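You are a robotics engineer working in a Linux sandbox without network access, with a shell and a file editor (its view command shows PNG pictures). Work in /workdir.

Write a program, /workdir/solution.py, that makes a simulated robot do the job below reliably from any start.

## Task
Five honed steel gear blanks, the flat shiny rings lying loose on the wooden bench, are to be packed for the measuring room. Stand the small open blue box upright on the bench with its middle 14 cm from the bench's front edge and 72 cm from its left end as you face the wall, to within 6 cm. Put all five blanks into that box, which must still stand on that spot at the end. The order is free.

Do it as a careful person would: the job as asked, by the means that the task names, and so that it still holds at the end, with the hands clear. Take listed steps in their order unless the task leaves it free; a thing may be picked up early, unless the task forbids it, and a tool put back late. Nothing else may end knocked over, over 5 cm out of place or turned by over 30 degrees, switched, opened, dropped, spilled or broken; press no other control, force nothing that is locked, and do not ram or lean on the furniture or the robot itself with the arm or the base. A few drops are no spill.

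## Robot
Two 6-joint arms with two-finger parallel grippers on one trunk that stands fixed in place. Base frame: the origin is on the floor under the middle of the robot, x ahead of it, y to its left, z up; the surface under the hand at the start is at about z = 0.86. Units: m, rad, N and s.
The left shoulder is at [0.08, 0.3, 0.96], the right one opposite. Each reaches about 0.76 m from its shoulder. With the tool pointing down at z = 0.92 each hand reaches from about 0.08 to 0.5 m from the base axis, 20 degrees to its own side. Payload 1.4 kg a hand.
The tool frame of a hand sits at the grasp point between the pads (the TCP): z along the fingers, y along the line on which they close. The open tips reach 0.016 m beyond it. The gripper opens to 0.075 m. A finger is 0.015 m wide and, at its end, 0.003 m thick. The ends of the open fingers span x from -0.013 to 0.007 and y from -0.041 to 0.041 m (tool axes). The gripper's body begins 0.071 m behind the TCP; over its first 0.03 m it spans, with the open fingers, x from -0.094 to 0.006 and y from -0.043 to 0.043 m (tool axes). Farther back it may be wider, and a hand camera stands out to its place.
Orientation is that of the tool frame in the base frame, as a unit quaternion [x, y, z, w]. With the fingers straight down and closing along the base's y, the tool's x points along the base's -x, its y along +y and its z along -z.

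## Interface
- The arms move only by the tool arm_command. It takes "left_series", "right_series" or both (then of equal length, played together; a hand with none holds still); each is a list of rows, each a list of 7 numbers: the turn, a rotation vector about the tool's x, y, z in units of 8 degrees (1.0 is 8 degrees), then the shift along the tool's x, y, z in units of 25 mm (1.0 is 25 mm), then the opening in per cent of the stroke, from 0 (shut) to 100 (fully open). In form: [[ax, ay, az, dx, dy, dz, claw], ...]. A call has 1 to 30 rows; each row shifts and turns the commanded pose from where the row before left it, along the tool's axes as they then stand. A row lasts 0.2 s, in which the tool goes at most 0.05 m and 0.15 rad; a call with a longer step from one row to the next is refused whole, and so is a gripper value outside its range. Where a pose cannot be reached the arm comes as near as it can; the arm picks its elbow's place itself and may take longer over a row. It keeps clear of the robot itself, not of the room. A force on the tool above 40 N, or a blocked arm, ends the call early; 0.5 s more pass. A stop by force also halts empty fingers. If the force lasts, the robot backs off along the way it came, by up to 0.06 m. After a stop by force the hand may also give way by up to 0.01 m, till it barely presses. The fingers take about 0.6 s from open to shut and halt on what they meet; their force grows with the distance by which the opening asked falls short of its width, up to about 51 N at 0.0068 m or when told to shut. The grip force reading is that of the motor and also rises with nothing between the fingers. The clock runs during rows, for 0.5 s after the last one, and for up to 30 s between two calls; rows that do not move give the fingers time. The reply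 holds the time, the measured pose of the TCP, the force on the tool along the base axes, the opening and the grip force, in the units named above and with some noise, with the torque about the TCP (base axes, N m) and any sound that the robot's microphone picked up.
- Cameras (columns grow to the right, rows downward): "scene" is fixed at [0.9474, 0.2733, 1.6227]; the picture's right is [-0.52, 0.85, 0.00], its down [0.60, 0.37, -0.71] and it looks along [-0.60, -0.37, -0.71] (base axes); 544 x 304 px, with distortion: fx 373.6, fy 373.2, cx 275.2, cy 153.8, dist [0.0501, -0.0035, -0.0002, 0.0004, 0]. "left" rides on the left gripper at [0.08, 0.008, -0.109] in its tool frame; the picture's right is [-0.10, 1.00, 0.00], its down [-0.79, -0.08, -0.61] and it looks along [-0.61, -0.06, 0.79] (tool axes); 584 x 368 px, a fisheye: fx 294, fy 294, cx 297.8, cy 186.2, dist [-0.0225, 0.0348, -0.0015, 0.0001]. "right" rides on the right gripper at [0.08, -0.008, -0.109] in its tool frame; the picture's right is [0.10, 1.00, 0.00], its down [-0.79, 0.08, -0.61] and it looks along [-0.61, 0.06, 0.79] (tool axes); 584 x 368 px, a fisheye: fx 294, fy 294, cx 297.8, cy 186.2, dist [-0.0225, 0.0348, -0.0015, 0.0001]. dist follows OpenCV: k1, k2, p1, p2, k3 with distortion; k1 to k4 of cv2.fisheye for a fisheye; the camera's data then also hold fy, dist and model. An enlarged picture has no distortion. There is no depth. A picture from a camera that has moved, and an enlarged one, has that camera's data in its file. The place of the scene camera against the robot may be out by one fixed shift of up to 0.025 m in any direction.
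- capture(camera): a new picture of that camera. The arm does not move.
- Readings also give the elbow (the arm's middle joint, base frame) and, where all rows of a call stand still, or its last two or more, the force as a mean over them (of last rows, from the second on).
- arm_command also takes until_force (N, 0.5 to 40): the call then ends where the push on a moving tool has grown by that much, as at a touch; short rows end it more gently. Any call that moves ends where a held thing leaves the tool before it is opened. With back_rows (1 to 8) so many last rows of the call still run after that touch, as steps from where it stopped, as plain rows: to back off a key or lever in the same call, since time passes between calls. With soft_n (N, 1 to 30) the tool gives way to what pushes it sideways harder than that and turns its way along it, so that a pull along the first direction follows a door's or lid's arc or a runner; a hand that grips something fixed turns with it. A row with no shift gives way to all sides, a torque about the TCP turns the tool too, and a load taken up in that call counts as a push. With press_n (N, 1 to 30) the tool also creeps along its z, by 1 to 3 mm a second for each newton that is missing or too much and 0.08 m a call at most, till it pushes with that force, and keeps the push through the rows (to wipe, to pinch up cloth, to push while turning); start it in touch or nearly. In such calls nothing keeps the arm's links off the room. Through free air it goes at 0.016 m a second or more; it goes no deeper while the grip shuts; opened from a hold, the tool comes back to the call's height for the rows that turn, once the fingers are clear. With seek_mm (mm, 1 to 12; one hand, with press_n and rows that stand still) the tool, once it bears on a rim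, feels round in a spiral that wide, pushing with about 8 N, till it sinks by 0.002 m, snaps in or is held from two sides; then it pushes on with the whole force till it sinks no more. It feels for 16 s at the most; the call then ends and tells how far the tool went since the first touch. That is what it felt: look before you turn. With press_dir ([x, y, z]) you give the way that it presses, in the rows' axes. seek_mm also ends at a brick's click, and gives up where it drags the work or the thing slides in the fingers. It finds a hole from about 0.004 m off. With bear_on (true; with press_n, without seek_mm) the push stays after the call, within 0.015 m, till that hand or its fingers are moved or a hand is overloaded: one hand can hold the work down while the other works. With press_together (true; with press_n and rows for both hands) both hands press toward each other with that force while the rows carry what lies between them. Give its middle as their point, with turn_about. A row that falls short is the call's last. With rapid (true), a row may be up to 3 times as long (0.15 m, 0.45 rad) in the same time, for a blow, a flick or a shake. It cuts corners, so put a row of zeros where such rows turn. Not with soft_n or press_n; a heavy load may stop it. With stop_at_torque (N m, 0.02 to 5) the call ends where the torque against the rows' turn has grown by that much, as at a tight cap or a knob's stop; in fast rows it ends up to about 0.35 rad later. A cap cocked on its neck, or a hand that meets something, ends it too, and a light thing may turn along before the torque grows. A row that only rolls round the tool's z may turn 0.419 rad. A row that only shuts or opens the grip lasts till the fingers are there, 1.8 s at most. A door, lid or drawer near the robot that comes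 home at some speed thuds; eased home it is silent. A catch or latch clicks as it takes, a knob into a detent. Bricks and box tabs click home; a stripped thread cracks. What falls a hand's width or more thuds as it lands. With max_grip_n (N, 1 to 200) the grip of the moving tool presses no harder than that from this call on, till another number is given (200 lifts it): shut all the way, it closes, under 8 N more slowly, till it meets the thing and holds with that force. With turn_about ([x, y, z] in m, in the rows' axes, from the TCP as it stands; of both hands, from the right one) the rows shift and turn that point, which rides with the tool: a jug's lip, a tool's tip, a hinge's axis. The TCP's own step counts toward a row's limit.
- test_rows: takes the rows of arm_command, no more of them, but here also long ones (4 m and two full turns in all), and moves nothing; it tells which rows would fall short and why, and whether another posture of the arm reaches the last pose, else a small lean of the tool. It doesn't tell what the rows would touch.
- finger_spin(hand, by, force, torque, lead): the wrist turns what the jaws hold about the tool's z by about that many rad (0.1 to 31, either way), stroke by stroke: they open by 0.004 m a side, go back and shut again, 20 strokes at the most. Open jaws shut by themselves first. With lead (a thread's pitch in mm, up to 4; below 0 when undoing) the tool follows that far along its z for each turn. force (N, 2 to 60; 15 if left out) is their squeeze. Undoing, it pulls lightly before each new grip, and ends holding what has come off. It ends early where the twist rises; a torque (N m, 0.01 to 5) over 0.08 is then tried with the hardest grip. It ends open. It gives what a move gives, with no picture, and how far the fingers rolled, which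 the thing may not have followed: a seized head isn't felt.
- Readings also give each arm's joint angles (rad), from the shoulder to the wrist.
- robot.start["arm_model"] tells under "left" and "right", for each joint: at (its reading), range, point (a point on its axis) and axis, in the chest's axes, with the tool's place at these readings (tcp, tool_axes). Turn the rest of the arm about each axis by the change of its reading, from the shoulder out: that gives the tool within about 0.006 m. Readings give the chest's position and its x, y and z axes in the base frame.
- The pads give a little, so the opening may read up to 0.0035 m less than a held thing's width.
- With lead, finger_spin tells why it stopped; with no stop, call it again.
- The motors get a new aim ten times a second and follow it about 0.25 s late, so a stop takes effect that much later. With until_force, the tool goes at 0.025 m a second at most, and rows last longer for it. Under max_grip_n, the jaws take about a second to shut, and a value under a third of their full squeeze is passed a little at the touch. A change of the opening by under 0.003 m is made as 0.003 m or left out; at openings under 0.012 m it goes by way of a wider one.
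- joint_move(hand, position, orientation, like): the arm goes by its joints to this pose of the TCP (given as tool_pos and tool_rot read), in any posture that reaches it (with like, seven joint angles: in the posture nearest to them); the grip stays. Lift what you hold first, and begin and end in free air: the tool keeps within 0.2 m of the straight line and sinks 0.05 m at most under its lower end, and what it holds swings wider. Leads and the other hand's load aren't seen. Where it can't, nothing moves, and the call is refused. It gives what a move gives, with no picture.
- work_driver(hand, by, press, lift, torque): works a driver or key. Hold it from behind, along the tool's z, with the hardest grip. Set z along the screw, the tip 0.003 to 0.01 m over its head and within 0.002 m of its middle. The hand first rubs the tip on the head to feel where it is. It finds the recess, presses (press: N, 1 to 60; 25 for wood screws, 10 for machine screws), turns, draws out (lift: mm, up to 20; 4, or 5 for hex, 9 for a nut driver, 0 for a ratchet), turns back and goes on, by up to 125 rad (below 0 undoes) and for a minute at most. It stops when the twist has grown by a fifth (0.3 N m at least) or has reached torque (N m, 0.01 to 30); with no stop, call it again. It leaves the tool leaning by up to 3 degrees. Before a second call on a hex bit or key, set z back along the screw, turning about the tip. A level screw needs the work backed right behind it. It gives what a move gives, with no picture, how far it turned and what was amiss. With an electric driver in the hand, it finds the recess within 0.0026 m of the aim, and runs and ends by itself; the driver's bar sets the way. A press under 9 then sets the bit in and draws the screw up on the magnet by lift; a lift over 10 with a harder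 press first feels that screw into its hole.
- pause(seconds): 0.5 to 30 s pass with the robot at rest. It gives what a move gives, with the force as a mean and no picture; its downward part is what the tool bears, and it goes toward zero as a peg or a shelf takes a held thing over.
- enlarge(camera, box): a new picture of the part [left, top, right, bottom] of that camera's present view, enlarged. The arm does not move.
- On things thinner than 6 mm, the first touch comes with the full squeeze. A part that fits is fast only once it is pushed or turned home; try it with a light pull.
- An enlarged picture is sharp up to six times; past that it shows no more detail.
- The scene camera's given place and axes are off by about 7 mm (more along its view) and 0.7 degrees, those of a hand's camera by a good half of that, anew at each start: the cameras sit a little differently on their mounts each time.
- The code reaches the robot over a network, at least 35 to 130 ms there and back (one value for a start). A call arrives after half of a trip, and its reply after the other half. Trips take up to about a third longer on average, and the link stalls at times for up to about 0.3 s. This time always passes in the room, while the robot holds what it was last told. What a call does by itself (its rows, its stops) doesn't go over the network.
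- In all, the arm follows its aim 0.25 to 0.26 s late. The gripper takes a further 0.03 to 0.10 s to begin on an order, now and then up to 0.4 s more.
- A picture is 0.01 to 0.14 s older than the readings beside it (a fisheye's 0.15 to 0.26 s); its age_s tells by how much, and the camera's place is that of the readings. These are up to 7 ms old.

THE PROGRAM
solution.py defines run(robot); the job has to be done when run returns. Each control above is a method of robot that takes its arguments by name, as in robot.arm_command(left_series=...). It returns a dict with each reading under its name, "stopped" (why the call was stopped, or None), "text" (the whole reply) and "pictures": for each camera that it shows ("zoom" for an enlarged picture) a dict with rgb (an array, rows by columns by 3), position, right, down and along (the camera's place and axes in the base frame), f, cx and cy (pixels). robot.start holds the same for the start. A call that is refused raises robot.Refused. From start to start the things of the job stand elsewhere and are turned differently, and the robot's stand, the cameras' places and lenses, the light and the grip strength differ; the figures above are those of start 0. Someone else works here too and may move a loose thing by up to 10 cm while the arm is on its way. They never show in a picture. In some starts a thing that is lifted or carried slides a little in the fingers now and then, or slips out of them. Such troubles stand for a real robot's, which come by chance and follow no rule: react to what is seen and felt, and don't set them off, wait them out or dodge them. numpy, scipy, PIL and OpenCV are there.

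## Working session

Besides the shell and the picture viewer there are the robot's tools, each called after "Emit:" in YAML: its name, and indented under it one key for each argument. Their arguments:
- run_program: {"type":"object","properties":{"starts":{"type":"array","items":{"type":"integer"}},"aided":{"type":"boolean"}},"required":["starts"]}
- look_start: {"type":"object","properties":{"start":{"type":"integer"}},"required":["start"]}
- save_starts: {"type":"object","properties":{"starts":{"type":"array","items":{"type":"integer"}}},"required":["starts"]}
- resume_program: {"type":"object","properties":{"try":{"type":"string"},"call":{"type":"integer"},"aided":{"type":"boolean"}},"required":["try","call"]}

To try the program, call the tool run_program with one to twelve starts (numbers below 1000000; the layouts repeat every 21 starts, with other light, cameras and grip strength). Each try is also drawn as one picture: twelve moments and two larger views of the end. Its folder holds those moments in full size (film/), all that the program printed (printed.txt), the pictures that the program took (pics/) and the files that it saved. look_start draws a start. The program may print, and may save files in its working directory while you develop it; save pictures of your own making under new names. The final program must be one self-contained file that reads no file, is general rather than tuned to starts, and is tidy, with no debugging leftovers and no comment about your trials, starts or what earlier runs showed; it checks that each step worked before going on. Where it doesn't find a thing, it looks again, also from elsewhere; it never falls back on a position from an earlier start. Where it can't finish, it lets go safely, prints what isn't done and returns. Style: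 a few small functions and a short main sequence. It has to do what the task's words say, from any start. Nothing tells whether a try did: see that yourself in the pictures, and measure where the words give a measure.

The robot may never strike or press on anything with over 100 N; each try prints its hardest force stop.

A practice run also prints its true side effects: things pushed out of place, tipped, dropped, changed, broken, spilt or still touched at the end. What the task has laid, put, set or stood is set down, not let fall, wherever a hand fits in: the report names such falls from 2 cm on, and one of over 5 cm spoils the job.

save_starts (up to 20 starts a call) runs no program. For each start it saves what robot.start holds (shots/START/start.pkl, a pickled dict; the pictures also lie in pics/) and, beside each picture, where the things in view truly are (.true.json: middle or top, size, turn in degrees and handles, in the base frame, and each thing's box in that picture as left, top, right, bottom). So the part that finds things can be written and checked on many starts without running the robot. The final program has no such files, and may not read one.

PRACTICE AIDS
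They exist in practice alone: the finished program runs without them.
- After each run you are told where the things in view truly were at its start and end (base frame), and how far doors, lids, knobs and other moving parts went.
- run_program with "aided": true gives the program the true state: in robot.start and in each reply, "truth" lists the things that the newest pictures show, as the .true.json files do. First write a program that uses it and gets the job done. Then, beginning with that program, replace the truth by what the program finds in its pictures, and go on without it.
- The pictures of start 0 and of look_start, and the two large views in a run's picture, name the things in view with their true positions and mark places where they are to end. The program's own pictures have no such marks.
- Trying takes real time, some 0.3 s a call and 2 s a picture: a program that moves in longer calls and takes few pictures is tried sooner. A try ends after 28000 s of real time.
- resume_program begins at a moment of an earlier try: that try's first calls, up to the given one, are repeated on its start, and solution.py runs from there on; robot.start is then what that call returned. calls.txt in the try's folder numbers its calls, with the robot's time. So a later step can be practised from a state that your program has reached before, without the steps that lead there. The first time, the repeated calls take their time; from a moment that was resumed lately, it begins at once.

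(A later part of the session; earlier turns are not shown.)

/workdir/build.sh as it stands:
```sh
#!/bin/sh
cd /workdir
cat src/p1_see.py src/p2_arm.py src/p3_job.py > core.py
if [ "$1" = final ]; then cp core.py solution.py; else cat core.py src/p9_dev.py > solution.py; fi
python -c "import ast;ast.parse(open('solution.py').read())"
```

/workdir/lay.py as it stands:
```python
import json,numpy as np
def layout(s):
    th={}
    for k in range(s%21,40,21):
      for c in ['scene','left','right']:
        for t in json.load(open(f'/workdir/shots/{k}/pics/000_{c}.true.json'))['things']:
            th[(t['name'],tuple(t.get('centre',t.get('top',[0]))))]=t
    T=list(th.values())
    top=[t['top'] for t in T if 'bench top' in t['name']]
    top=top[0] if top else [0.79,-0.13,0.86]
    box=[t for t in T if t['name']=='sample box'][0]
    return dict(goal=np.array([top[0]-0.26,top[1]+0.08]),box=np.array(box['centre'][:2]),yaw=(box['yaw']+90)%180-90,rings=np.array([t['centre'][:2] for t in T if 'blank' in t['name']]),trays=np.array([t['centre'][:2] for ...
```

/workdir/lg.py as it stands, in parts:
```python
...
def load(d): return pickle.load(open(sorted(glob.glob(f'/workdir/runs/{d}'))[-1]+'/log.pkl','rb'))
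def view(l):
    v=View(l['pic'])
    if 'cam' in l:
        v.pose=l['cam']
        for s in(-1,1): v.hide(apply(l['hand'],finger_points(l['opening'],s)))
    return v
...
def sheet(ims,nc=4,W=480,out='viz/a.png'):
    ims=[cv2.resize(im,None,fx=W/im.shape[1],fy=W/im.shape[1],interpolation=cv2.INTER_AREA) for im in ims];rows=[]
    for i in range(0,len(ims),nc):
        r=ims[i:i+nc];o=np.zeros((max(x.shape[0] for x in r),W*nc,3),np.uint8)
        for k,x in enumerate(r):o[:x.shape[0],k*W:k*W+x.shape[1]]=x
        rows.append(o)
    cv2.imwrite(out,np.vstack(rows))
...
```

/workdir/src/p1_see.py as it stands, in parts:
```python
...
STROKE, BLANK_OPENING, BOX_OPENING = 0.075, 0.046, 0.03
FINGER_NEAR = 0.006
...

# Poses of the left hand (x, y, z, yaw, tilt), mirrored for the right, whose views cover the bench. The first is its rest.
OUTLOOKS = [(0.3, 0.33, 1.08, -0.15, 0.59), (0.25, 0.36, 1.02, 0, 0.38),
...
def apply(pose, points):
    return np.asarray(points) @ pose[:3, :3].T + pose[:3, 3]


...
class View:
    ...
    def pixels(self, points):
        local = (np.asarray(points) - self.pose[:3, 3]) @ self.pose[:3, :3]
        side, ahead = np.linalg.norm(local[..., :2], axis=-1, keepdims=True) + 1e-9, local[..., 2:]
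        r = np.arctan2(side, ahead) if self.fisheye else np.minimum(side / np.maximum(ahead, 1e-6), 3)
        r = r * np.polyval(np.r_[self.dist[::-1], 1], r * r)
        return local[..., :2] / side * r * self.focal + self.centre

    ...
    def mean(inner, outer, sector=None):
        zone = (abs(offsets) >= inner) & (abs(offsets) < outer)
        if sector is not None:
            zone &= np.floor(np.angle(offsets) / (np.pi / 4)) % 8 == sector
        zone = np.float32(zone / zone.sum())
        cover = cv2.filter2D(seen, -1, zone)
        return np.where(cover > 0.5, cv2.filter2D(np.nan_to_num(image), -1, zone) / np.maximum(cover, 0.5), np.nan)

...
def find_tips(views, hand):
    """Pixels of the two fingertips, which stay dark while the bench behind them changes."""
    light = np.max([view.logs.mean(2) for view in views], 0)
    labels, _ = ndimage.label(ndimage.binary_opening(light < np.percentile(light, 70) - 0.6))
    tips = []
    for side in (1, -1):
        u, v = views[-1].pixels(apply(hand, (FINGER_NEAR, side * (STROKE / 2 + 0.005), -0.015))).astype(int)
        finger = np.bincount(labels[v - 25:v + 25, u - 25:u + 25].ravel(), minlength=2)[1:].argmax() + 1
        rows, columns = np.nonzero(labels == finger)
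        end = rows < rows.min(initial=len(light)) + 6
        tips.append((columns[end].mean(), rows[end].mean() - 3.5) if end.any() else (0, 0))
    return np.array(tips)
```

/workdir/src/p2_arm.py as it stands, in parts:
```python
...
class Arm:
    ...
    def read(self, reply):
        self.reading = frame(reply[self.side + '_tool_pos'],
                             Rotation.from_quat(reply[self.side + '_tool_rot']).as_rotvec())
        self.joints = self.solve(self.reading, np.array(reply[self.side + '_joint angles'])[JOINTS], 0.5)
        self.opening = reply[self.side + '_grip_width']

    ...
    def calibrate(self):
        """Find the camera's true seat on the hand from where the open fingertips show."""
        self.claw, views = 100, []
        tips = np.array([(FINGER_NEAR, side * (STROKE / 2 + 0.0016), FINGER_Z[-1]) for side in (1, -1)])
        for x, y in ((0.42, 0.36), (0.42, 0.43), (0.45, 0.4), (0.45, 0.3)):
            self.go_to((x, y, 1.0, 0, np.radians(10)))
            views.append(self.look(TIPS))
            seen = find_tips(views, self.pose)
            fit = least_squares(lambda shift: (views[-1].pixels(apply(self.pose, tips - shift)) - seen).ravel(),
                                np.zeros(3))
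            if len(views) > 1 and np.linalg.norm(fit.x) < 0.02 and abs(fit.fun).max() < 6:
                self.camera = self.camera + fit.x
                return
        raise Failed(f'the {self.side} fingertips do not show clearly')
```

```bash
cd /workdir; cat src/p3_job.py
```

```text
# ---------------------------------------------------------------- choosing a grasp

def tilt_of(pose):
    """How far the fingers lean toward the side that faces away from the camera."""
    return np.arctan2(-pose[2, 0], -pose[2, 2])


def skew_of(box):
    """The box's turn from standing with its long sides along the bench."""
    return (yaw_of(box) + np.pi / 2) % np.pi - np.pi / 2


def hand_points(opening):
    body = itertools.product((-0.094, -0.045, 0.006), (-0.05, 0, 0.05), (-0.071,))
    camera = CAMERA + 0.022 * np.array(list(itertools.product((-1, 0, 1), repeat=3)))
    return np.vstack([finger_points(opening, 1), finger_points(opening, -1), list(body), camera])


def gap_to_box(points, box):
    local = abs(apply(inv(box), points) - (0, 0, BOX_HEIGHT / 2)) - (*BOX_HALF, BOX_HEIGHT / 2)
    return (np.linalg.norm(np.maximum(local, 0), axis=1) + np.minimum(local.max(1), 0)).min()


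def gap_to_blanks(points, blanks):
    return min((np.maximum(np.linalg.norm(points[:, :2] - blank[:2, 3], axis=1) - RADIUS,
                           points[:, 2] - blank[2, 3]).min() for blank in blanks), default=1.0)


def box_gap(box, blanks):
    return min((gap_to_box([blank[:3, 3]], box) - RADIUS for blank in blanks), default=1.0)


def shortfall(arm, pose):
    """How badly the arm misses this pose (rad, with 1 cm counting as 0.1)."""
    got = arm.nearest(pose)
    return angle_between(got, pose) + 10 * gap_between(got, pose)


def blank_grasp(blank, yaw, tilt, side):
    """One finger in the bore and the other outside the rim on this side, the tips just off the bench."""
    height = FINGER_NEAR * np.sin(tilt) + FINGER_Z[-1] * np.cos(tilt) + 0.001 - THICK
    return frame(blank[:3, 3], (0, 0, yaw)) @ tool((-0.005, side * 0.0265, height), 0, tilt)


def box_grasp(box, quarters, side, tilt, twist=0.0):
    """The fingers astride a side wall, coming from so many quarter turns round the box.

    For a long reach they lean far, keep to the wall's near end and may come at it askew, by twist."""
    along, across = BOX_HALF[::-1] if quarters % 2 else BOX_HALF
    inset = np.interp(tilt, (0.8, 1.0, 1.12, 1.25), (along - 0.005, 0.04, 0.04, 0.022))
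    depth = min(0.024, max(0.03 / np.tan(tilt), 0.012))
    height = BOX_HEIGHT - depth + FINGER_NEAR * np.sin(tilt) + FINGER_Z[-1] * np.cos(tilt)
    place = (inset - along, side * (across - BOX_WALL / 2), height)
    return box @ frame(turn=(0, 0, quarters * np.pi / 2)) @ tool(place, twist, tilt)


def most_tilt(level):
    """Beyond this tilt the fingers would lie on the box's near wall."""
    return np.arctan(0.04 / max(BOX_HEIGHT - BOX_WALL - level * THICK, 0.04))


def stack_pose(box, level, held):
    """The hand's pose to lay a blank held so on the stack: off the middle, to leave room for the outer finger."""
    place = (0, np.sign(held[1, 3]) * (0.0175 - 0.0022 * level), BOX_WALL + (level + 1) * THICK)
    tilt = np.clip(tilt_of(inv(held)), np.radians(20), most_tilt(level))
    return frame(box[:3, 3], (0, 0, skew_of(box))) @ tool(place, 0, tilt) @ frame(-held[:3, 3])


def stacking_cost(arm, box, level, tilt, side):
    held = inv(blank_grasp(np.eye(4), 0, tilt, side))
    pose = stack_pose(box, level, held)
    got = arm.nearest(pose)
    return (10 * max(tilt_of(got) - most_tilt(level), 0) + 2 * np.arccos(min((got @ held)[2, 2], 1))
            + 50 * gap_between(got, pose) + shortfall(arm, at_height(pose, CLEAR)) / 2)


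def picking_cost(arm, blank, grasp, box, blanks):
    pose = blank_grasp(blank, *grasp)
    points = apply(pose, hand_points(BLANK_OPENING))
    gap = min(gap_to_box(points, box), gap_to_blanks(points, [b for b in blanks if b is not blank]))
    return (10 * shortfall(arm, pose) + shortfall(arm, shifted(pose, z=0.04)) + 40 * max(0.02 - gap, 0)
            + abs(grasp[0] - arm.bearing(blank[:, 3]) / 2) / 4 + abs(grasp[1] - np.radians(24)) / 2)


def plan_pick(arms, wanted, box, blanks, tried, laying_cost):
    """The easiest of the wanted blanks to pick and to lay, not as tried before: (arm, blank, (yaw, tilt, side))."""
    plans = []
    for arm, tilt, side in itertools.product(arms, np.radians((22, 27, 32, 38, 45)), (1, -1)):
        cost = laying_cost(arm, tilt, side)
        for blank, turn in itertools.product(wanted, (-0.8, -0.4, 0, 0.4, 0.8)):
            grasp = (arm.bearing(blank[:, 3]) / 2 + turn, tilt, side)
            again = sum(distance(blank_grasp(blank, *grasp), pose) < 0.025 for pose in tried)
            if arm.span(blank[:, 3]) < 0.75:
                plans.append((cost + picking_cost(arm, blank, grasp, box, blanks) + again / 2, arm, blank, grasp))
    if not plans:
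        raise Failed('no blank is within reach')
    return min(plans, key=lambda plan: plan[0])[1:]


def plan_box(arms, box, place, blanks):
    """How to take the box to this place, turned as squarely as one grasp allows: (arm, grasp, the box's new pose)."""
    def cost(arm, pose):
        swing = abs(yaw_of(pose) - arm.bearing(pose[:, 3]))
        gap = gap_to_blanks(apply(pose, hand_points(BOX_OPENING)), blanks)
        return 10 * shortfall(arm, pose) + 40 * max(0.01 - gap, 0) + swing / 6 + 5 * max(swing - 1.4, 0)

    plans, square = [], -skew_of(box)
    for arm, *grasp in itertools.product(arms, range(4), (1, -1), np.radians((32, 40, 46, 52, 58, 64, 68, 72))):
        pose = box_grasp(box, *grasp)
        if abs(yaw_of(pose)) > 1.5:
            continue
        twist = np.clip(arm.bearing(pose[:, 3]) - yaw_of(pose), -0.3, 0.3) if grasp[2] > 1.15 else 0.0
        pose = box_grasp(box, *grasp, twist)
        taking = cost(arm, pose) + 2 * shortfall(arm, shifted(pose, z=0.045)) + grasp[2] ** 2 / 2 + abs(twist)
        for turn in square - np.sign(square) * np.array((0, 0.4, 0.8, np.pi)):
            goal = frame((*place, BENCH), (0, 0, yaw_of(box) + turn))
            plans.append((taking + cost(arm, box_grasp(goal, *grasp)) + 2 * abs(np.sin(turn - square)),
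                          arm, (*grasp, twist), goal))
    return min(plans, key=lambda plan: plan[0])[1:]


def box_place(spot, blanks):
    """The place nearest the spot, within 2 cm, at which the box keeps clear of the blanks."""
    shifts = [s for s in itertools.product(np.arange(-0.02, 0.021, 0.005), repeat=2) if np.hypot(*s) < 0.021]
    return min(spot + shifts, key=lambda place: np.linalg.norm(place - spot)
               + 3 * max(0.025 - box_gap(frame((*place, BENCH)), blanks), 0))


def free_place(blank, front, boxes, others):
    """Where to lay a blank that is in the way: near by, along the bench's front, clear of boxes and other blanks."""
    def cost(place):
        gap = min([box_gap(box, [place]) for box in boxes] + [distance(place, other) - 2 * RADIUS for other in others])
        return distance(place, blank) + 10 * max(0.05 - gap, 0)

    places = itertools.product(front + np.array((0.07, 0.11, 0.15)), np.arange(-0.4, 0.41, 0.02), [BENCH + THICK])
    return min(map(frame, places), key=cost)


# ---------------------------------------------------------------- looking

def find_spot(arm):
    """The box's spot, measured from the bench's front left corner, seen from close by with the left hand."""
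    place = (0.31, 0.46, 1.02)
    for _ in range(6):
        arm.travel(tool(place, arm.bearing(place) / 3, np.radians(17)))
        front, end = find_corner(arm.look())
        if end is not None and place[2] < CLEAR and end - place[1] < 0.1:
            return np.array([front + FROM_FRONT, end - FROM_LEFT])
        place = (front - 0.03, place[1] + 0.1, 1.02) if end is None else (front - 0.03, end - 0.06, BENCH + 0.07)
    raise Failed("the bench's left end is not to be seen")


def blanks_in(view, front):
    fits = (fit_blank(view, [frame((x, y, BENCH + THICK))]) for x, y in find_blanks(view, front))
    return [fit for fit in fits if fit is not None and distance(fit, view.pose) < 0.5]


def survey(arms, front, expected):
    """The loose blanks, roughly, each as seen from nearest; looks from elsewhere until as many show as expected."""
    sightings = []
    for outlook in OUTLOOKS:
        for arm in arms:
            arm.go_to(outlook)
            view = arm.look()
            sightings += [(distance(blank, view.pose), blank) for blank in blanks_in(view, front)]
            arm.park()
        blanks = []
        for _, blank in sorted(sightings, key=lambda sighting: sighting[0]):
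            if all(distance(blank, other) > 1.6 * RADIUS for other in blanks):
                blanks.append(frame((*blank[:2, 3], BENCH + THICK)))
        if len(blanks) >= expected:
            break
    return blanks


def sight_blank(arm, guess, front, leeway=0.02):
    """The blank at guess as the hand's camera shows it now."""
    for part in (CLOSE, None):
        for blank in blanks_in(arm.look(part), front):
            if distance(blank, guess) < leeway:
                return arm.level_by(blank, BENCH + THICK)
    raise Failed('a blank is no longer where it was seen')


def sight_box(arm, guess, lean=0.03):
    """The box at guess as the hand's camera shows it now; lean is how unsure the hand's lean is."""
    view = arm.look()
    if arm.held is not None:
        view.hide(blank_points(arm.pose @ arm.held))
    box = fit_box(view, [guess], (0.008, 0.02, 0.04), lean, 2 * lean)
    if box is None or distance(box, guess) > 0.045 or angle_between(box, guess) > 0.3:
        raise Failed('the box is no longer where it was seen')
    return arm.level_by(box, BENCH)


def sight_held(arm):
    """Note how the blank now sits in the fingers; it may have swung about the line on which they close."""
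    view = arm.look(CLOSE)
    blank = fit_blank(view, [arm.pose @ changed(arm.held, 0, (0, swing, 0)) for swing in np.arange(-0.6, 0.5, 0.2)])
    if arm.opening < 0.015:
        arm.taken_at = arm.held = None
        raise Failed('a blank slipped out of the fingers')
    if blank is not None:
        arm.held = inv(arm.pose) @ blank


def face(arm, place):
    """Bring the camera to where it has all of the box in view, if that stands at this place."""
    back = max(0.1, arm.span(place) - 0.52)
    arm.travel(frame((*place[:2], BENCH), (0, 0, arm.bearing(place))) @ tool((-back, 0, 0.15), 0, np.radians(33)))


def inspect_box(robot, arms, guess):
    """Find the box and look at it closely with the nearer hand."""
    rough = find_box(View(robot.capture(camera='scene')['pictures']['scene']), 0.02)
    likely = [pose[:2, 3] for pose in (rough, guess) if pose is not None]
    for place in np.array(likely + [(0.6, -0.1), (0.6, 0.1)]):
        arm = min(arms, key=lambda arm: arm.span(place))
        face(arm, place)
        box = find_box(arm.look(), 0.08)
        if box is not None:
            face(arm, box[:, 3])
            return arm, sight_box(arm, box, 0.08)
        arm.park()
    raise Failed('the box is not to be seen standing upright')


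# ---------------------------------------------------------------- handling

def take(arm, thing, sight, grasp_of, above, leeway):
    """Bring the open hand over a thing, look until it is right above it, go down and grip. Returns the thing."""
    for _ in range(5):
        arm.move(shifted(grasp_of(thing), z=above), pace=0.025, within=0.003)
        thing = sight(thing)
        goal = grasp_of(thing)
        if gap_between(shifted(goal, z=above), arm.pose) < leeway:
            arm.move(goal, pace=0.012, within=leeway / 4)
            if gap_between(goal, arm.pose) > leeway:
                raise Failed('the fingers came down on something')
            arm.grip(0)
            arm.taken_at = arm.pose
            return thing
    raise Failed('the hand does not settle over its aim')


def release(arm):
    arm.taken_at = arm.held = None
    arm.relax()
    arm.grip(arm.opening + 0.009)
    arm.move(at_height(arm.pose, CLEAR), pace=0.015)


def set_down(arm, goal):
    """Carry what the hand holds to where the hand has this pose, lower it till it stands and let go."""
    if distance(arm.pose, goal) > 0.017:
        arm.travel(shifted(goal, z=0.03), pace=0.02)
    arm.lower(goal)
    release(arm)


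def carry_box(arm, box, grasp, goal, loaded):
    """Take the box by a wall to the goal. A loaded one is pinched above its load, and slid."""
    shallower, lift = (0.01, 0.003) if loaded else (0, 0.03)
    arm.claw = 100 * BOX_OPENING / STROKE
    face(arm, box[:, 3])
    box = sight_box(arm, box, 0.08)
    arm.move(at_height(box_grasp(box, *grasp), CLEAR))
    take(arm, box, lambda guess: sight_box(arm, guess, 0.015),
         lambda seen: shifted(box_grasp(seen, *grasp), z=shallower), 0.045 - shallower, 0.01)
    start = arm.pose
    end = at_height(box_grasp(goal, *grasp[:3]), start[2, 3])
    arm.move(shifted(start, z=lift), pace=0.015)
    arm.move(shifted(start, x=(end[0, 3] - start[0, 3]) / 3, z=lift), pace=0.025)
    arm.move(shifted(end, z=lift), pace=0.025, within=0.004)
    set_down(arm, end)


def pick_blank(arm, blank, grasp, front):
    arm.claw = 100 * BLANK_OPENING / STROKE
    arm.travel(at_height(blank_grasp(blank, *grasp), CLEAR))
    blank = take(arm, sight_blank(arm, blank, front, 0.045), lambda guess: sight_blank(arm, guess, front),
                 lambda seen: blank_grasp(seen, *grasp), 0.03, 0.006)
    if not 0.022 < arm.opening < 0.036:
        arm.taken_at = None
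        raise Failed('the fingers did not close on a blank')
    arm.held = inv(arm.pose) @ blank
    arm.move(shifted(arm.pose, z=0.03), pace=0.012)
    sight_held(arm)


def stack_blank(arm, box, level):
    """Carry the held blank low to the box, lift it over the rim and lay it on a stack of this many."""
    goal = stack_pose(box, level, arm.held)
    away = (arm.pose @ arm.held)[:2, 3] - box[:2, 3]
    if np.linalg.norm(away) > 0.19:
        arm.move(at_height(shifted(goal, *0.17 * away / np.linalg.norm(away)), arm.pose[2, 3]), pace=0.025)
    arm.travel(at_height(shifted(goal, x=-0.05), CLEAR), pace=0.022)
    box = sight_box(arm, box, 0.06)
    stack = BENCH + BOX_WALL + level * THICK
    for leeway in np.linspace(0.016, 0.04, 6):
        arm.move(at_height(stack_pose(box, level, arm.held), ENTRY), pace=0.02, within=0.004)
        sight_held(arm)
        box = sight_box(arm, box)
        goal = stack_pose(box, level, arm.held)
        if distance(arm.pose, goal) < 0.007:
            arm.move(at_height(goal, ENTRY - 0.008), pace=0.012, within=0.003)
            arm.lower(goal)
            if blank_points(arm.pose @ arm.held)[:, 2].min() < min(stack + leeway, RIM - 0.01) and arm.opening > 0.015:
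                release(arm)
                return
            arm.move(at_height(arm.pose, ENTRY), pace=0.02)
    raise Failed('a blank does not go into the box')


def feel_stack(arm, box):
    """How many blanks lie in a well filled box, from the height at which the shut fingertips touch them."""
    tips = frame(box[:3, 3], (0, 0, skew_of(box))) @ tool((0.025, 0, BOX_WALL + BLANKS * THICK), 0, np.radians(33))
    goal, arm.claw = tips @ frame((-FINGER_NEAR, 0, -FINGER_Z[-1])), 0
    arm.travel(at_height(goal, ENTRY))
    count = BLANKS + round(arm.lower(goal) / THICK)
    release(arm)
    return count


# ---------------------------------------------------------------- the job

class Job:
    """What is known of the bench, and the steps that are chosen from it."""

    def __init__(self, robot):
        self.robot, self.arms = robot, [Arm(robot, 'left'), Arm(robot, 'right')]
        self.spot = self.front = self.box = None
        self.packed, self.box_checked, self.leeway, self.tried = 0, False, 0.02, []

    def step(self):
        """Do the next thing; returns whether the job is done."""
        self.clear_hands()
        if self.spot is None:
            self.get_bearings()
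        if not self.box_checked:
            self.box = inspect_box(self.robot, self.arms, self.box)[1]
            self.box_checked = True
            self.clear_hands()
        blanks = survey(self.arms, self.front, BLANKS - self.packed)
        if not self.box_stands():
            self.stand_box(blanks)
        elif blanks:
            self.pack_blank(blanks)
        elif self.packed < BLANKS:
            self.count_packed()
        else:
            return True

    def clear_hands(self):
        """Set a held box down where it is, put a held blank back, and draw both hands in."""
        for arm in self.arms:
            if arm.taken_at is not None:
                set_down(arm, at_height(arm.pose, arm.taken_at[2, 3]) if arm.held is None else arm.taken_at)
            elif arm.claw == 0:
                release(arm)
            arm.park()

    def get_bearings(self):
        """Seat both cameras, level the left hand by the box, and measure the spot with it."""
        for arm in self.arms:
            arm.calibrate()
            arm.park()
        left, self.box = inspect_box(self.robot, self.arms[:1], self.box)
        self.spot = find_spot(left)
        self.front = self.spot[0] - FROM_FRONT
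        left.park()

    def box_stands(self):
        """Whether the box is on its spot and square enough to be filled; a loaded one is given more leeway."""
        off, skew = (self.leeway + 0.008, 0.5) if self.packed else (self.leeway, 0.15)
        return np.linalg.norm(self.box[:2, 3] - self.spot) < off and abs(skew_of(self.box)) < skew

    def stand_box(self, blanks):
        place = box_place(self.spot, blanks)
        in_the_way = [blank for blank in blanks if box_gap(frame((*place, BENCH)), [blank]) < 0.008]
        if in_the_way:
            arm, blank, grasp = self.pick(in_the_way, blanks, lambda *_: 0)
            aside = free_place(blank, self.front, [self.box, frame((*self.spot, BENCH))], blanks)
            set_down(arm, blank_grasp(aside, *grasp))
        else:
            self.box_checked = False
            arm, grasp, goal = plan_box(self.arms, self.box, place, blanks)
            carry_box(arm, self.box, grasp, goal, self.packed > 0)
            self.leeway = min(self.leeway + 0.007, 0.04)

    def pick(self, wanted, blanks, laying_cost):
        arm, blank, grasp = plan_pick(self.arms, wanted, self.box, blanks, self.tried, laying_cost)
        self.tried.append(blank_grasp(blank, *grasp))
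        pick_blank(arm, blank, grasp, self.front)
        self.tried.pop()
        return arm, blank, grasp

    def pack_blank(self, blanks):
        """Lay one more blank in the box. Any that is not to be seen may have slipped into it."""
        level = min(self.packed, BLANKS - 1)
        arm = self.pick(blanks, blanks, lambda arm, *grasp: stacking_cost(arm, self.box, level, *grasp))[0]
        stack_blank(arm, self.box, max(level, BLANKS - len(blanks)))
        self.packed = level + 1
        self.box_checked = self.packed < BLANKS

    def count_packed(self):
        if feel_stack(*inspect_box(self.robot, self.arms, self.box)) < BLANKS:
            raise Failed('a blank is missing')
        self.packed, self.box_checked = BLANKS, False

    def give_up(self):
        try:
            self.clear_hands()
        except (Failed, self.robot.Refused) as trouble:
            print(trouble)
        on_spot = self.spot is not None and self.box_stands()
        print(f'Not done: {self.packed} of {BLANKS} blanks are known to be in the box, '
              f"which is {'' if on_spot else 'not '}on its spot.")


def run(robot):
    job = Job(robot)
    for _ in range(STEPS):
        try:
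            if job.step():
                print('Done: the box stands on its spot with all five blanks in it.')
                return
        except (Failed, robot.Refused) as trouble:
            print(trouble)
            job.box_checked = False
    job.give_up()
```

```bash
cd /workdir; cat src/p9_dev.py; cat lg.py; cat ev.sh; cat tr.sh; ls; ls runs | tail -30
```

```text
# ================================================================ development logging
import pickle, time, traceback
np.set_printoptions(precision=4, suppress=True, linewidth=200)
LOG, DEPTH, NOW = [], [0], {}


def _short(x):
    if isinstance(x, Arm):
        return x.side
    if isinstance(x, np.ndarray) and x.shape == (4, 4):
        if x[2, 2] < 0:
            return '<%.4f %.4f %.4f y%.1f t%.1f r%.1f>' % (*x[:3, 3], np.degrees(yaw_of(x)), np.degrees(tilt_of(x)), np.degrees(np.arcsin(x[2, 1])))
        return '[%.4f %.4f %.4f y%.1f n%.1f,%.1f]' % (*x[:3, 3], np.degrees(yaw_of(x)), *np.degrees(x[:2, 2]))
    if isinstance(x, (list, tuple)):
        return '(' + ', '.join(map(_short, x)) + ')'
    if isinstance(x, float):
        return '%.4f' % x
    if isinstance(x, (int, np.ndarray, str, type(None), bool)):
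        return str(x)
    return '.'


def _say(*a):
    with open('trace.txt', 'a') as f:
        print('%6.1f #%d' % (NOW.get('time', 0), NOW.get('calls', 0)), '  ' * DEPTH[0], *a, file=f)


def _trace(owner, name, after=None, enter=False):
    f = owner[name] if isinstance(owner, dict) else getattr(owner, name)

    def g(*a, **k):
        if enter:
            _say('BEGIN', name, _short(a))
        DEPTH[0] += 1
        try:
            r = f(*a, **k)
        except Failed as e:
            DEPTH[0] -= 1
            _say('FAILED', name, e)
            raise
        DEPTH[0] -= 1
        _say(name, after(r, *a) if after else _short(r))
        return r
    owner.__setitem__(name, g) if isinstance(owner, dict) else setattr(owner, name, g)


class _Spy:
    def __init__(self, robot):
        self._r, self.start, self.Refused = robot, robot.start, robot.Refused

    def __getattr__(self, name):
        def call(**k):
            r = getattr(self._r, name)(**k)
            NOW['calls'] = NOW.get('calls', 0) + 1
            NOW.update({k: v for k, v in r.items() if k not in ('pictures',) and v is not None})
            if r.get('pictures'):
                NOW['pic'] = list(r['pictures'].values())[0]
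                if k.get('camera') == 'scene':
                    LOG.append(dict(tag='scene', side='scene', pic=NOW['pic'], truth=r.get('truth')))
            if r.get('stopped') or 'out of reach' in r['text'] or 'sound' in r['text'].lower() or 'heard' in r['text'].lower():
                _say('TEXT', ' | '.join(l for l in r['text'].split('\n') if not l.startswith(('left_', 'right_', 'chest'))))
            return r
        return call


def _looked(view, arm, part=None):
    stack = [f.name for f in traceback.extract_stack() if f.name not in ('g', '_looked', '<listcomp>', '<lambda>')]
    LOG.append(dict(tag=stack[-1], side=arm.side, pic=NOW['pic'], cam=view.pose.copy(), hand=arm.pose, reading=arm.reading, opening=arm.opening, held=arm.held,
                    truth=NOW.pop('truth', None), part=part, call=NOW['calls']))
    return 'L%d %s' % (len(LOG) - 1, part and 'zoom')


def _moved(r, arm, goal, *a):
    p = arm.pose
    return '%s %s miss %s %.1f F%s w%.4f' % (arm.side, _short(goal), ((p - goal)[:3, 3] * 1000).round(1), np.degrees(angle_between(p, goal)),
                                           NOW[arm.side + '_contact_force'], arm.opening)


_trace(Arm, 'look', _looked)
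_trace(Arm, 'move', _moved)
_trace(Arm, 'lower')
_trace(Arm, 'relax', lambda r, arm: _short(arm.pose))
_trace(Arm, 'grip', lambda r, arm, w: 'w%.4f f%.1f' % (arm.opening, NOW[arm.side + '_finger_force']))
_trace(Arm, 'calibrate', lambda r, arm: 'CAL %s %s' % (arm.side, arm.camera - (0.08, 0.008 * arm.sign, -0.109)))
_trace(Arm, 'level_by', lambda r, arm, t, h: '%s lean %s rise %.4f' % (_short(t), np.degrees(arm.lean[:2]).round(1), arm.rise))
for _n in 'find_corner find_spot plan_pick plan_box survey set_down find_box'.split():
    if _n in globals():
        _trace(globals(), _n)
_trace(globals(), 'sight_held', lambda r, arm: 'in hand %s world %s' % (arm.held[:3, 3], _short(arm.pose @ arm.held)))
for _n in 'carry_box pick_blank stack_blank inspect_box feel_stack'.split():
    if _n in globals():
        _trace(globals(), _n, enter=True)


def _record(name, kind):
    f = globals()[name]

    def g(view, *a, **k):
        r = f(view, *a, **k)
        if r is not None and LOG:
            LOG[-1].setdefault('fits', []).append((kind, r))
        return r
    globals()[name] = g


_record('fit_box', 'box')
_record('fit_blank', 'blank')
_send, JLOG = Arm.send, []


def _logged_send(arm, poses):
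    way, before = arm.way.copy(), arm.joints.copy()
    try:
        _send(arm, poses)
    finally:
        JLOG.append(dict(side=arm.side, call=NOW['calls'], command=poses[-1], reading=arm.reading, way=way, before=before, joints=arm.joints.copy(), rows=len(poses),
                         claw=arm.claw, opening=arm.opening, raw=NOW[arm.side + '_joint angles'], force=NOW[arm.side + '_contact_force'], text=NOW['text']))


Arm.send = _logged_send
_run = run


def run(robot):
    t = time.time()
    try:
        _run(_Spy(robot))
    except Exception:
        print(traceback.format_exc()[-600:])
    finally:
        print('time', NOW.get('time'), 'calls', NOW.get('calls'), 'pictures', len(LOG))
        pickle.dump(LOG, open('log.pkl', 'wb'))
        pickle.dump(JLOG, open('joints.pkl', 'wb'))
from core import *
import pickle,sys,glob
np.set_printoptions(precision=4,suppress=True,linewidth=190)
def load(d): return pickle.load(open(sorted(glob.glob(f'/workdir/runs/{d}'))[-1]+'/log.pkl','rb'))
def view(l):
    v=View(l['pic'])
    if 'cam' in l:
        v.pose=l['cam']
        for s in(-1,1): v.hide(apply(l['hand'],finger_points(l['opening'],s)))
    return v
def draw(im,v,pose,kind,col=(0,255,0)):
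    pts=(box_outline if kind=='box' else blank_outline)(apply(inv(pose),v.pose[:3,3]))[0]
    for p in v.pixels(apply(pose,pts)):
        if np.all(abs(p)<3000): cv2.circle(im,tuple(np.round(p*16).astype(int)),14,col,-1,cv2.LINE_AA,4)
def image(l,fits=None,label='',mask=False):
    im=l['pic']['rgb'][:,:,::-1].copy();v=view(l)
    if mask: im[v.hidden>0]//=2
    for k,p in (l.get('fits',[]) if fits is None else fits): draw(im,v,p,k)
    if l['side']!='scene': im=im[::-1,::-1].copy()
    cv2.putText(im,label,(5,20),0,0.7,(0,255,255),2)
    return im
def sheet(ims,nc=4,W=480,out='viz/a.png'):
    ims=[cv2.resize(im,None,fx=W/im.shape[1],fy=W/im.shape[1],interpolation=cv2.INTER_AREA) for im in ims];rows=[]
    for i in range(0,len(ims),nc):
        r=ims[i:i+nc];o=np.zeros((max(x.shape[0] for x in r),W*nc,3),np.uint8)
        for k,x in enumerate(r):o[:x.shape[0],k*W:k*W+x.shape[1]]=x
        rows.append(o)
    cv2.imwrite(out,np.vstack(rows))
if __name__=='__main__':
    L=load(sys.argv[1]);idx=[]
    for a in sys.argv[2].split(','):
        if a[0].isdigit(): idx+=list(range(int(a.split('-')[0]),int(a.split('-')[-1])+1))
        else: idx+=[i for i,l in enumerate(L) if l['tag']==a]
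    sheet([image(L[i],label=f"L{i} {L[i]['tag']}") for i in idx if i<len(L)],*map(int,sys.argv[3:]))
#!/bin/sh
grep -E "FAILED (pick|carry|stack|inspect|surv|find|calib|set_|count)|^ *[0-9.]+ #[0-9]+ +(plan_|inspect_box|lower|count|find_spot)|TEXT" /workdir/runs/$1/trace.txt | grep -v -E "${2:-XXXX}" | sed -E 's/^ *[0-9.]+ //; s/ n0.0,0.0//g; s/ y-?0.0\]/]/g; s/0\.([0-9]{3})[0-9]/.\1/g; s/  +/ /g; s/; the commanded pose is now the measured one//; s/time: [0-9.]+ \| //' | cut -c1-140
#!/bin/sh
# usage: tr.sh run from to   (calls range)
awk -v a=$2 -v b=$3 '{n=substr($2,2)+0; if(n>=a && n<=b) print}' /workdir/runs/$1/trace.txt | grep -v -E "find_box|${4:-XXXX}" | sed -E 's/^ *[0-9.]+ //; s/  +/ /g; s/ F\[[^]]*\]//; s/0\.([0-9]{3})[0-9]/.\1/g; s/(move|left|right) (left|right) /\1 /' | cut -c1-170
an1.py
an2.py
an3.py
an4.py
an5.py
an6.py
an7.py
an8.py
base.py
build.sh
cam.py
core.py
edges.py
ev.sh
feat.py
feat2.py
fitr.py
geo.py
jl.py
kin.py
lay.py
lg.py
mont.py
p1path.py
picks.py
pics
plot.py
reach.py
runs
shots
showlog.py
solution.py
spots.py
src
src_bak1
start0
summ.py
t_boxdim.py
t_boxscore.py
t_cal.py
t_cover.py
t_far.py
t_hand.py
t_held.py
t_phantom.py
t_plan.py
t_reach.py
t_ring.py
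t_scene.py
t_track.py
tile.py
tr.sh
viz
010_start7
010_start8
011_start13
011_start2
011_start7
011_start8
012_start0
012_start10
012_start11
012_start15
012_start19
012_start20
012_start3
012_start9
013_start1
013_start4
013_start5
013_start6
014_start12
014_start17
014_start18
014_start21
014_start22
014_start23
014_start24
014_start25
014_start27
014_start28
014_start29
014_start35
```

```bash
cd /workdir; grep -H CAL runs/01[1-4]_*/trace.txt | sed -E 's/runs\///; s/\/trace.txt: *[0-9.]+ / /; s/ +calibrate CAL//' ; cat > t_cal2.py <<'E'
from lg import *
ims=[]
for d in sys.argv[1:]:
    L=load(d)
    for side in('left','right'):
        ls=[l for l in L if l['tag']=='calibrate' and l['side']==side]
        for l in ls[:2]:
            im=l['pic']['rgb'][:,:,::-1].copy()
            cv2.putText(im,d+' '+side,(5,20),0,0.7,(0,255,255),2)
            ims.append(im)
print(ims[0].shape)
sheet(ims,4,400)
E
python t_cal2.py 014_start27 014_start28 014_start29 014_start35
```

```text
011_start13 #10 left [0.0024 0.0022 0.0032]
011_start13 #17 right [-0.0029  0.0032 -0.0008]
011_start2 #10 left [-0.0057  0.0003 -0.0013]
011_start2 #17 right [-0.0043 -0.0025  0.0058]
011_start7 #10 left [ 0.0041  0.0008 -0.0024]
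011_start7 #17 right [ 0.004  -0.0037 -0.006 ]
011_start8 #10 left [-0.0008 -0.0008  0.0003]
011_start8 #17 right [ 0.0036  0.0067 -0.0019]
012_start0 #10 left [-0.0008 -0.0019 -0.0033]
012_start0 #17 right [-0.0049  0.0012  0.0017]
012_start10 #10 left [-0.0055 -0.0016  0.0065]
012_start10 #17 right [-0.0059  0.0026  0.0035]
012_start11 #10 left [ 0.0003 -0.0011  0.0002]
012_start11 #17 right [ 0.0004 -0.0001 -0.0057]
012_start15 #10 left [-0.0014 -0.0003  0.0016]
012_start15 #17 right [ 0.0061 -0.0037 -0.0057]
012_start19 #10 left [0.0044 0.0015 0.0043]
012_start19 #17 right [-0.0003  0.0048  0.0024]
012_start20 #10 left [ 0.0047 -0.0021 -0.0041]
012_start20 #17 right [0.0003 0.0056 0.002 ]
012_start3 #10 left [-0.0073  0.0005  0.0017]
012_start3 #17 right [0.0012 0.0053 0.0023]
012_start9 #10 left [ 0.003  -0.0018 -0.0034]
012_start9 #20 right [ 0.0035 -0.001   0.0013]
013_start1 #10 left [ 0.001  -0.0027  0.0001]
013_start1 #17 right [0.     0.0003 0.0002]
013_start4 #10 left [ 0.003   0.003  -0.0044]
013_start4 #17 right [-0.0018  0.0011  0.0018]
013_start5 #10 left [-0.0015 -0.0029  0.0001]
013_start5 #17 right [ 0.0028  0.0032 -0.002 ]
013_start6 #10 left [-0.0012  0.0002 -0.0029]
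013_start6 #17 right [ 0.0018  0.003  -0.0028]
014_start12 #10 left [-0.0046 -0.0044 -0.0031]
014_start12 #17 right [-0.0017  0.0027  0.0077]
014_start17 #10 left [-0.0015  0.0026  0.004 ]
014_start17 #17 right [ 0.0011  0.0007 -0.0059]
014_start18 #10 left [0.0048 0.0039 0.0011]
014_start18 #17 right [-0.0041  0.0038  0.0029]
014_start21 #10 left [ 0.003   0.0008 -0.0058]
014_start21 #17 right [-0.003   0.002   0.0049]
014_start22 #10 left [ 0.0018 -0.0047  0.0034]
014_start22 #17 right [0.0023 0.0049 0.0011]
014_start23 #10 left [-0.0015  0.0004  0.0019]
014_start23 #17 right [ 0.0004 -0.0016  0.0022]
014_start24 #10 left [ 0.0001 -0.0032 -0.0005]
014_start24 #17 right [ 0.0023 -0.0006 -0.0004]
014_start25 #10 left [ 0.0019 -0.0004  0.002 ]
014_start25 #17 right [ 0.0007  0.0008 -0.0016]
014_start27 #10 left [ 0.0056 -0.0043 -0.0054]
014_start27 #17 right [ 0.004   0.0006 -0.0049]
014_start28 #11 left [ 0.0007 -0.001   0.0001]
014_start28 #18 right [ 0.0068  0.0011 -0.0053]
014_start29 #10 left [ 0.0018  0.0021 -0.0021]
014_start29 #17 right [-0.0014 -0.0031  0.0031]
014_start35 #10 left [-0.0011  0.0004 -0.006 ]
014_start35 #17 right [-0.0027  0.0029  0.007 ]
(584, 584, 3)
```

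View /workdir/viz/a.png

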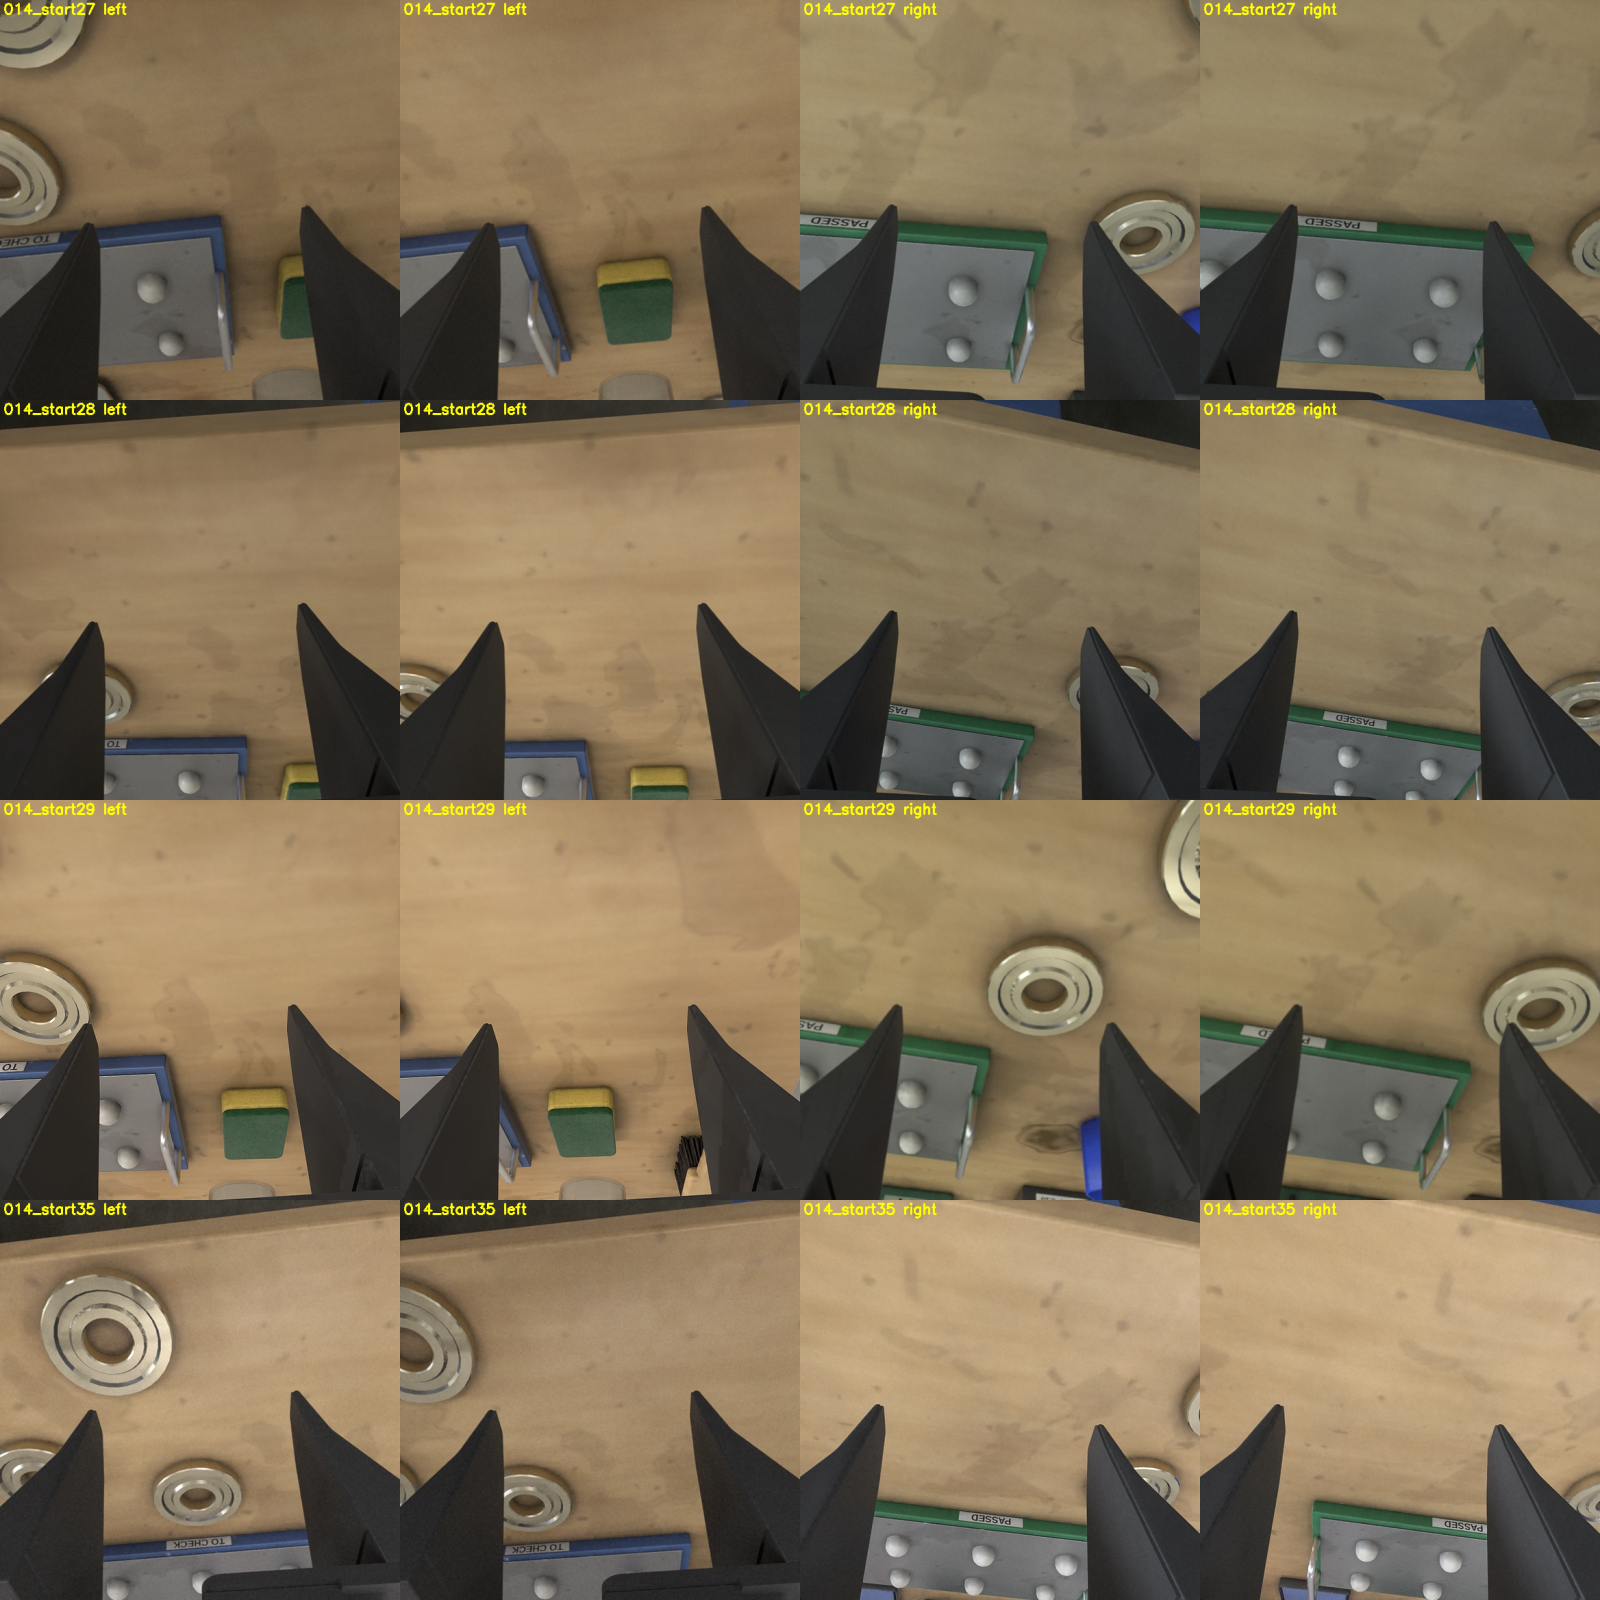

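```bash
cd /workdir; cat > t_cal3.py <<'E'
from lg import *
def tips2(views, hand, mode):
    light = np.max([view.logs.max(2) if mode else view.logs.mean(2) for view in views], 0)
    labels, _ = ndimage.label(ndimage.binary_opening(light < np.percentile(light, 70) - (0.7 if mode else 0.6)))
    tips = [];ws=[]
    for side in (1, -1):
        u, v = views[-1].pixels(apply(hand, (FINGER_NEAR, side * (STROKE / 2 + 0.005), -0.015))).astype(int)
        finger = np.bincount(labels[v - 25:v + 25, u - 25:u + 25].ravel(), minlength=2)[1:].argmax() + 1
        rows, columns = np.nonzero(labels == finger)
        end = rows < rows.min(initial=len(light)) + 6
        tips.append((columns[end].mean(), rows[end].mean() - 3.5) if end.any() else (0, 0))
        ws.append(np.ptp(columns[end])); ws.append(np.ptp(columns[rows<rows.min()+20]))
    return np.array(tips),ws
for d in sorted(glob.glob('runs/01[1-4]_*')):
    L=load(d[5:])
    for side in('left','right'):
        ls=[l for l in L if l['tag']=='calibrate' and l['side']==side][:2]
        vs=[view(l) for l in ls]
        a,wa=tips2(vs,ls[-1]['hand'],0);b,wb=tips2(vs,ls[-1]['hand'],1)
        if abs(a-b).max()>0.7 or max(wa)>28 or max(wb)>28 or '27' in d or '15' in d: print(d[5:],side,(b-a).ravel().round(1),np.array(wa),np.array(wb))
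E
python t_cal3.py
```

```text
011_start13 left [-0.   0.2 -0.2  0.1] [13 25 14 29] [13 23 14 28]
011_start13 right [-0.2  0.7 -0.1  0.1] [13 27 15 28] [14 28 13 28]
011_start2 left [ 0.1  0.1 -0.3  0.7] [14 27 14 28] [14 27 15 29]
011_start2 right [-1.   0.3 -0.1  0.1] [12 23 14 26] [14 30 14 26]
011_start7 right [-0.   0.7 -0.2  0.7] [12 28 12 23] [14 28 12 24]
011_start8 left [-0.1 -0.   0.   0. ] [15 27 15 29] [14 27 15 29]
012_start0 left [ 0.3  0.   0.  -0. ] [15 29 15 28] [15 27 14 28]
012_start0 right [ 0.   0.1  0.  -0. ] [15 29 16 29] [15 29 14 29]
012_start10 left [ 0.2  0.1 -0.1  0. ] [15 29 15 30] [15 28 14 30]
012_start10 right [-0.2  0.9  0.   0. ] [13 23 15 30] [13 24 15 29]
012_start11 left [ 0.1  0.2 -0.  -0. ] [14 27 15 29] [14 27 14 28]
012_start15 left [-0.2  0.  -0.1  0.8] [15 27 14 29] [14 27 16 29]
012_start15 right [-0.   0.  -0.3  0.1] [14 29 13 23] [14 28 12 23]
012_start19 left [-0.2  0.2  0.   0.1] [14 26 15 28] [14 24 15 29]
012_start20 left [ 0.1  0.1 -0.   0.7] [14 26 13 27] [14 26 14 27]
012_start20 right [-0.2 -0.  -0.1  0.7] [13 26 14 27] [13 26 15 28]
012_start3 left [ 0.1 -0.  -0.   0.1] [16 29 15 29] [15 28 15 29]
012_start3 right [ 0.1  0.1 -0.2  0.8] [13 26 14 27] [13 26 15 28]
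012_start9 right [304.7  25.8  -0.1   0.1] [13 25 13 25] [15 29 13 25]
013_start1 right [-0.1  0.1 -0.   0.1] [14 29 14 27] [14 28 14 27]
013_start4 left [ 0.1  0.7 -0.1  0.6] [13 25 15 28] [13 25 15 29]
013_start4 right [ 0.  -0.  -0.1  0.1] [14 29 15 27] [14 28 14 27]
013_start5 left [-0.   0.  -0.   0.1] [14 29 14 28] [14 28 13 28]
013_start6 left [-0.1  0.  -0.1  0.1] [15 28 14 81] [14 27 14 30]
013_start6 right [-0.5  0.1 -0.2  0.8] [13 22 14 27] [12 27 14 28]
014_start12 right [-0.5  0.1  0.1  0.7] [13 28 15 28] [14 27 15 28]
014_start17 left [ 0.2 -0.   0.   0. ] [14 25 14 30] [13 25 14 30]
014_start18 left [-0.1  0.  -0.3  0. ] [14 25 15 29] [14 25 14 29]
014_start21 left [0.1 0.7 0.  0. ] [13 25 14 28] [14 25 14 28]
014_start23 left [-0.1 -0.  -0.2  0. ] [14 27 15 29] [14 27 14 29]
014_start27 left [ 0.   0.2 -0.8  0.1] [ 14  28  66 126] [ 14  27  65 109]
014_start27 right [-0.   0.1  0.1  0.1] [13 28 13 26] [13 28 13 25]
014_start29 right [ 0.   0.  -0.3 -0. ] [14 30 14 25] [14 30 12 25]
014_start35 right [-0.1  0.  -0.2  0.7] [15 29 15 28] [15 29 16 29]
```

```bash
cd /workdir; python - <<'E'
import re
p='src/p1_see.py'; s=open(p).read()
s=s.replace('''    """Pixels of the two fingertips, which stay dark while the bench behind them changes."""''','''    """Pixels of the two fingertips, which stay dark while the bench behind them changes; (0, 0) for an unclear one."""''')
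s=s.replace('''        tips.append((columns[end].mean(), rows[end].mean() - 3.5) if end.any() else (0, 0))
''','''        pointed = end.any() and np.ptp(columns[end]) < 0.034 * light.shape[1]
        tips.append((columns[end].mean(), rows[end].mean() - 3.5) if pointed else (0, 0))
''')
s=s.replace("# Poses of the left hand (x, y, z, yaw, tilt), mirrored for the right, whose views cover the bench. The first is its rest.","# Poses of the left hand (x, y, z, yaw, tilt), mirrored for the right, whose views cover the bench; first, its rest.")
open(p,'w').write(s)
p='src/p2_arm.py'; s=open(p).read()
s=s.replace("for x, y in ((0.42, 0.36), (0.42, 0.43), (0.45, 0.4), (0.45, 0.3)):","for x, y in ((0.42, 0.36), (0.37, 0.42), (0.45, 0.4), (0.33, 0.3)):")
open(p,'w').write(s)
E
./build.sh; awk 'length>120' core.py; python lay.py 2>&1 | head -30
```

```text
(no output)
```

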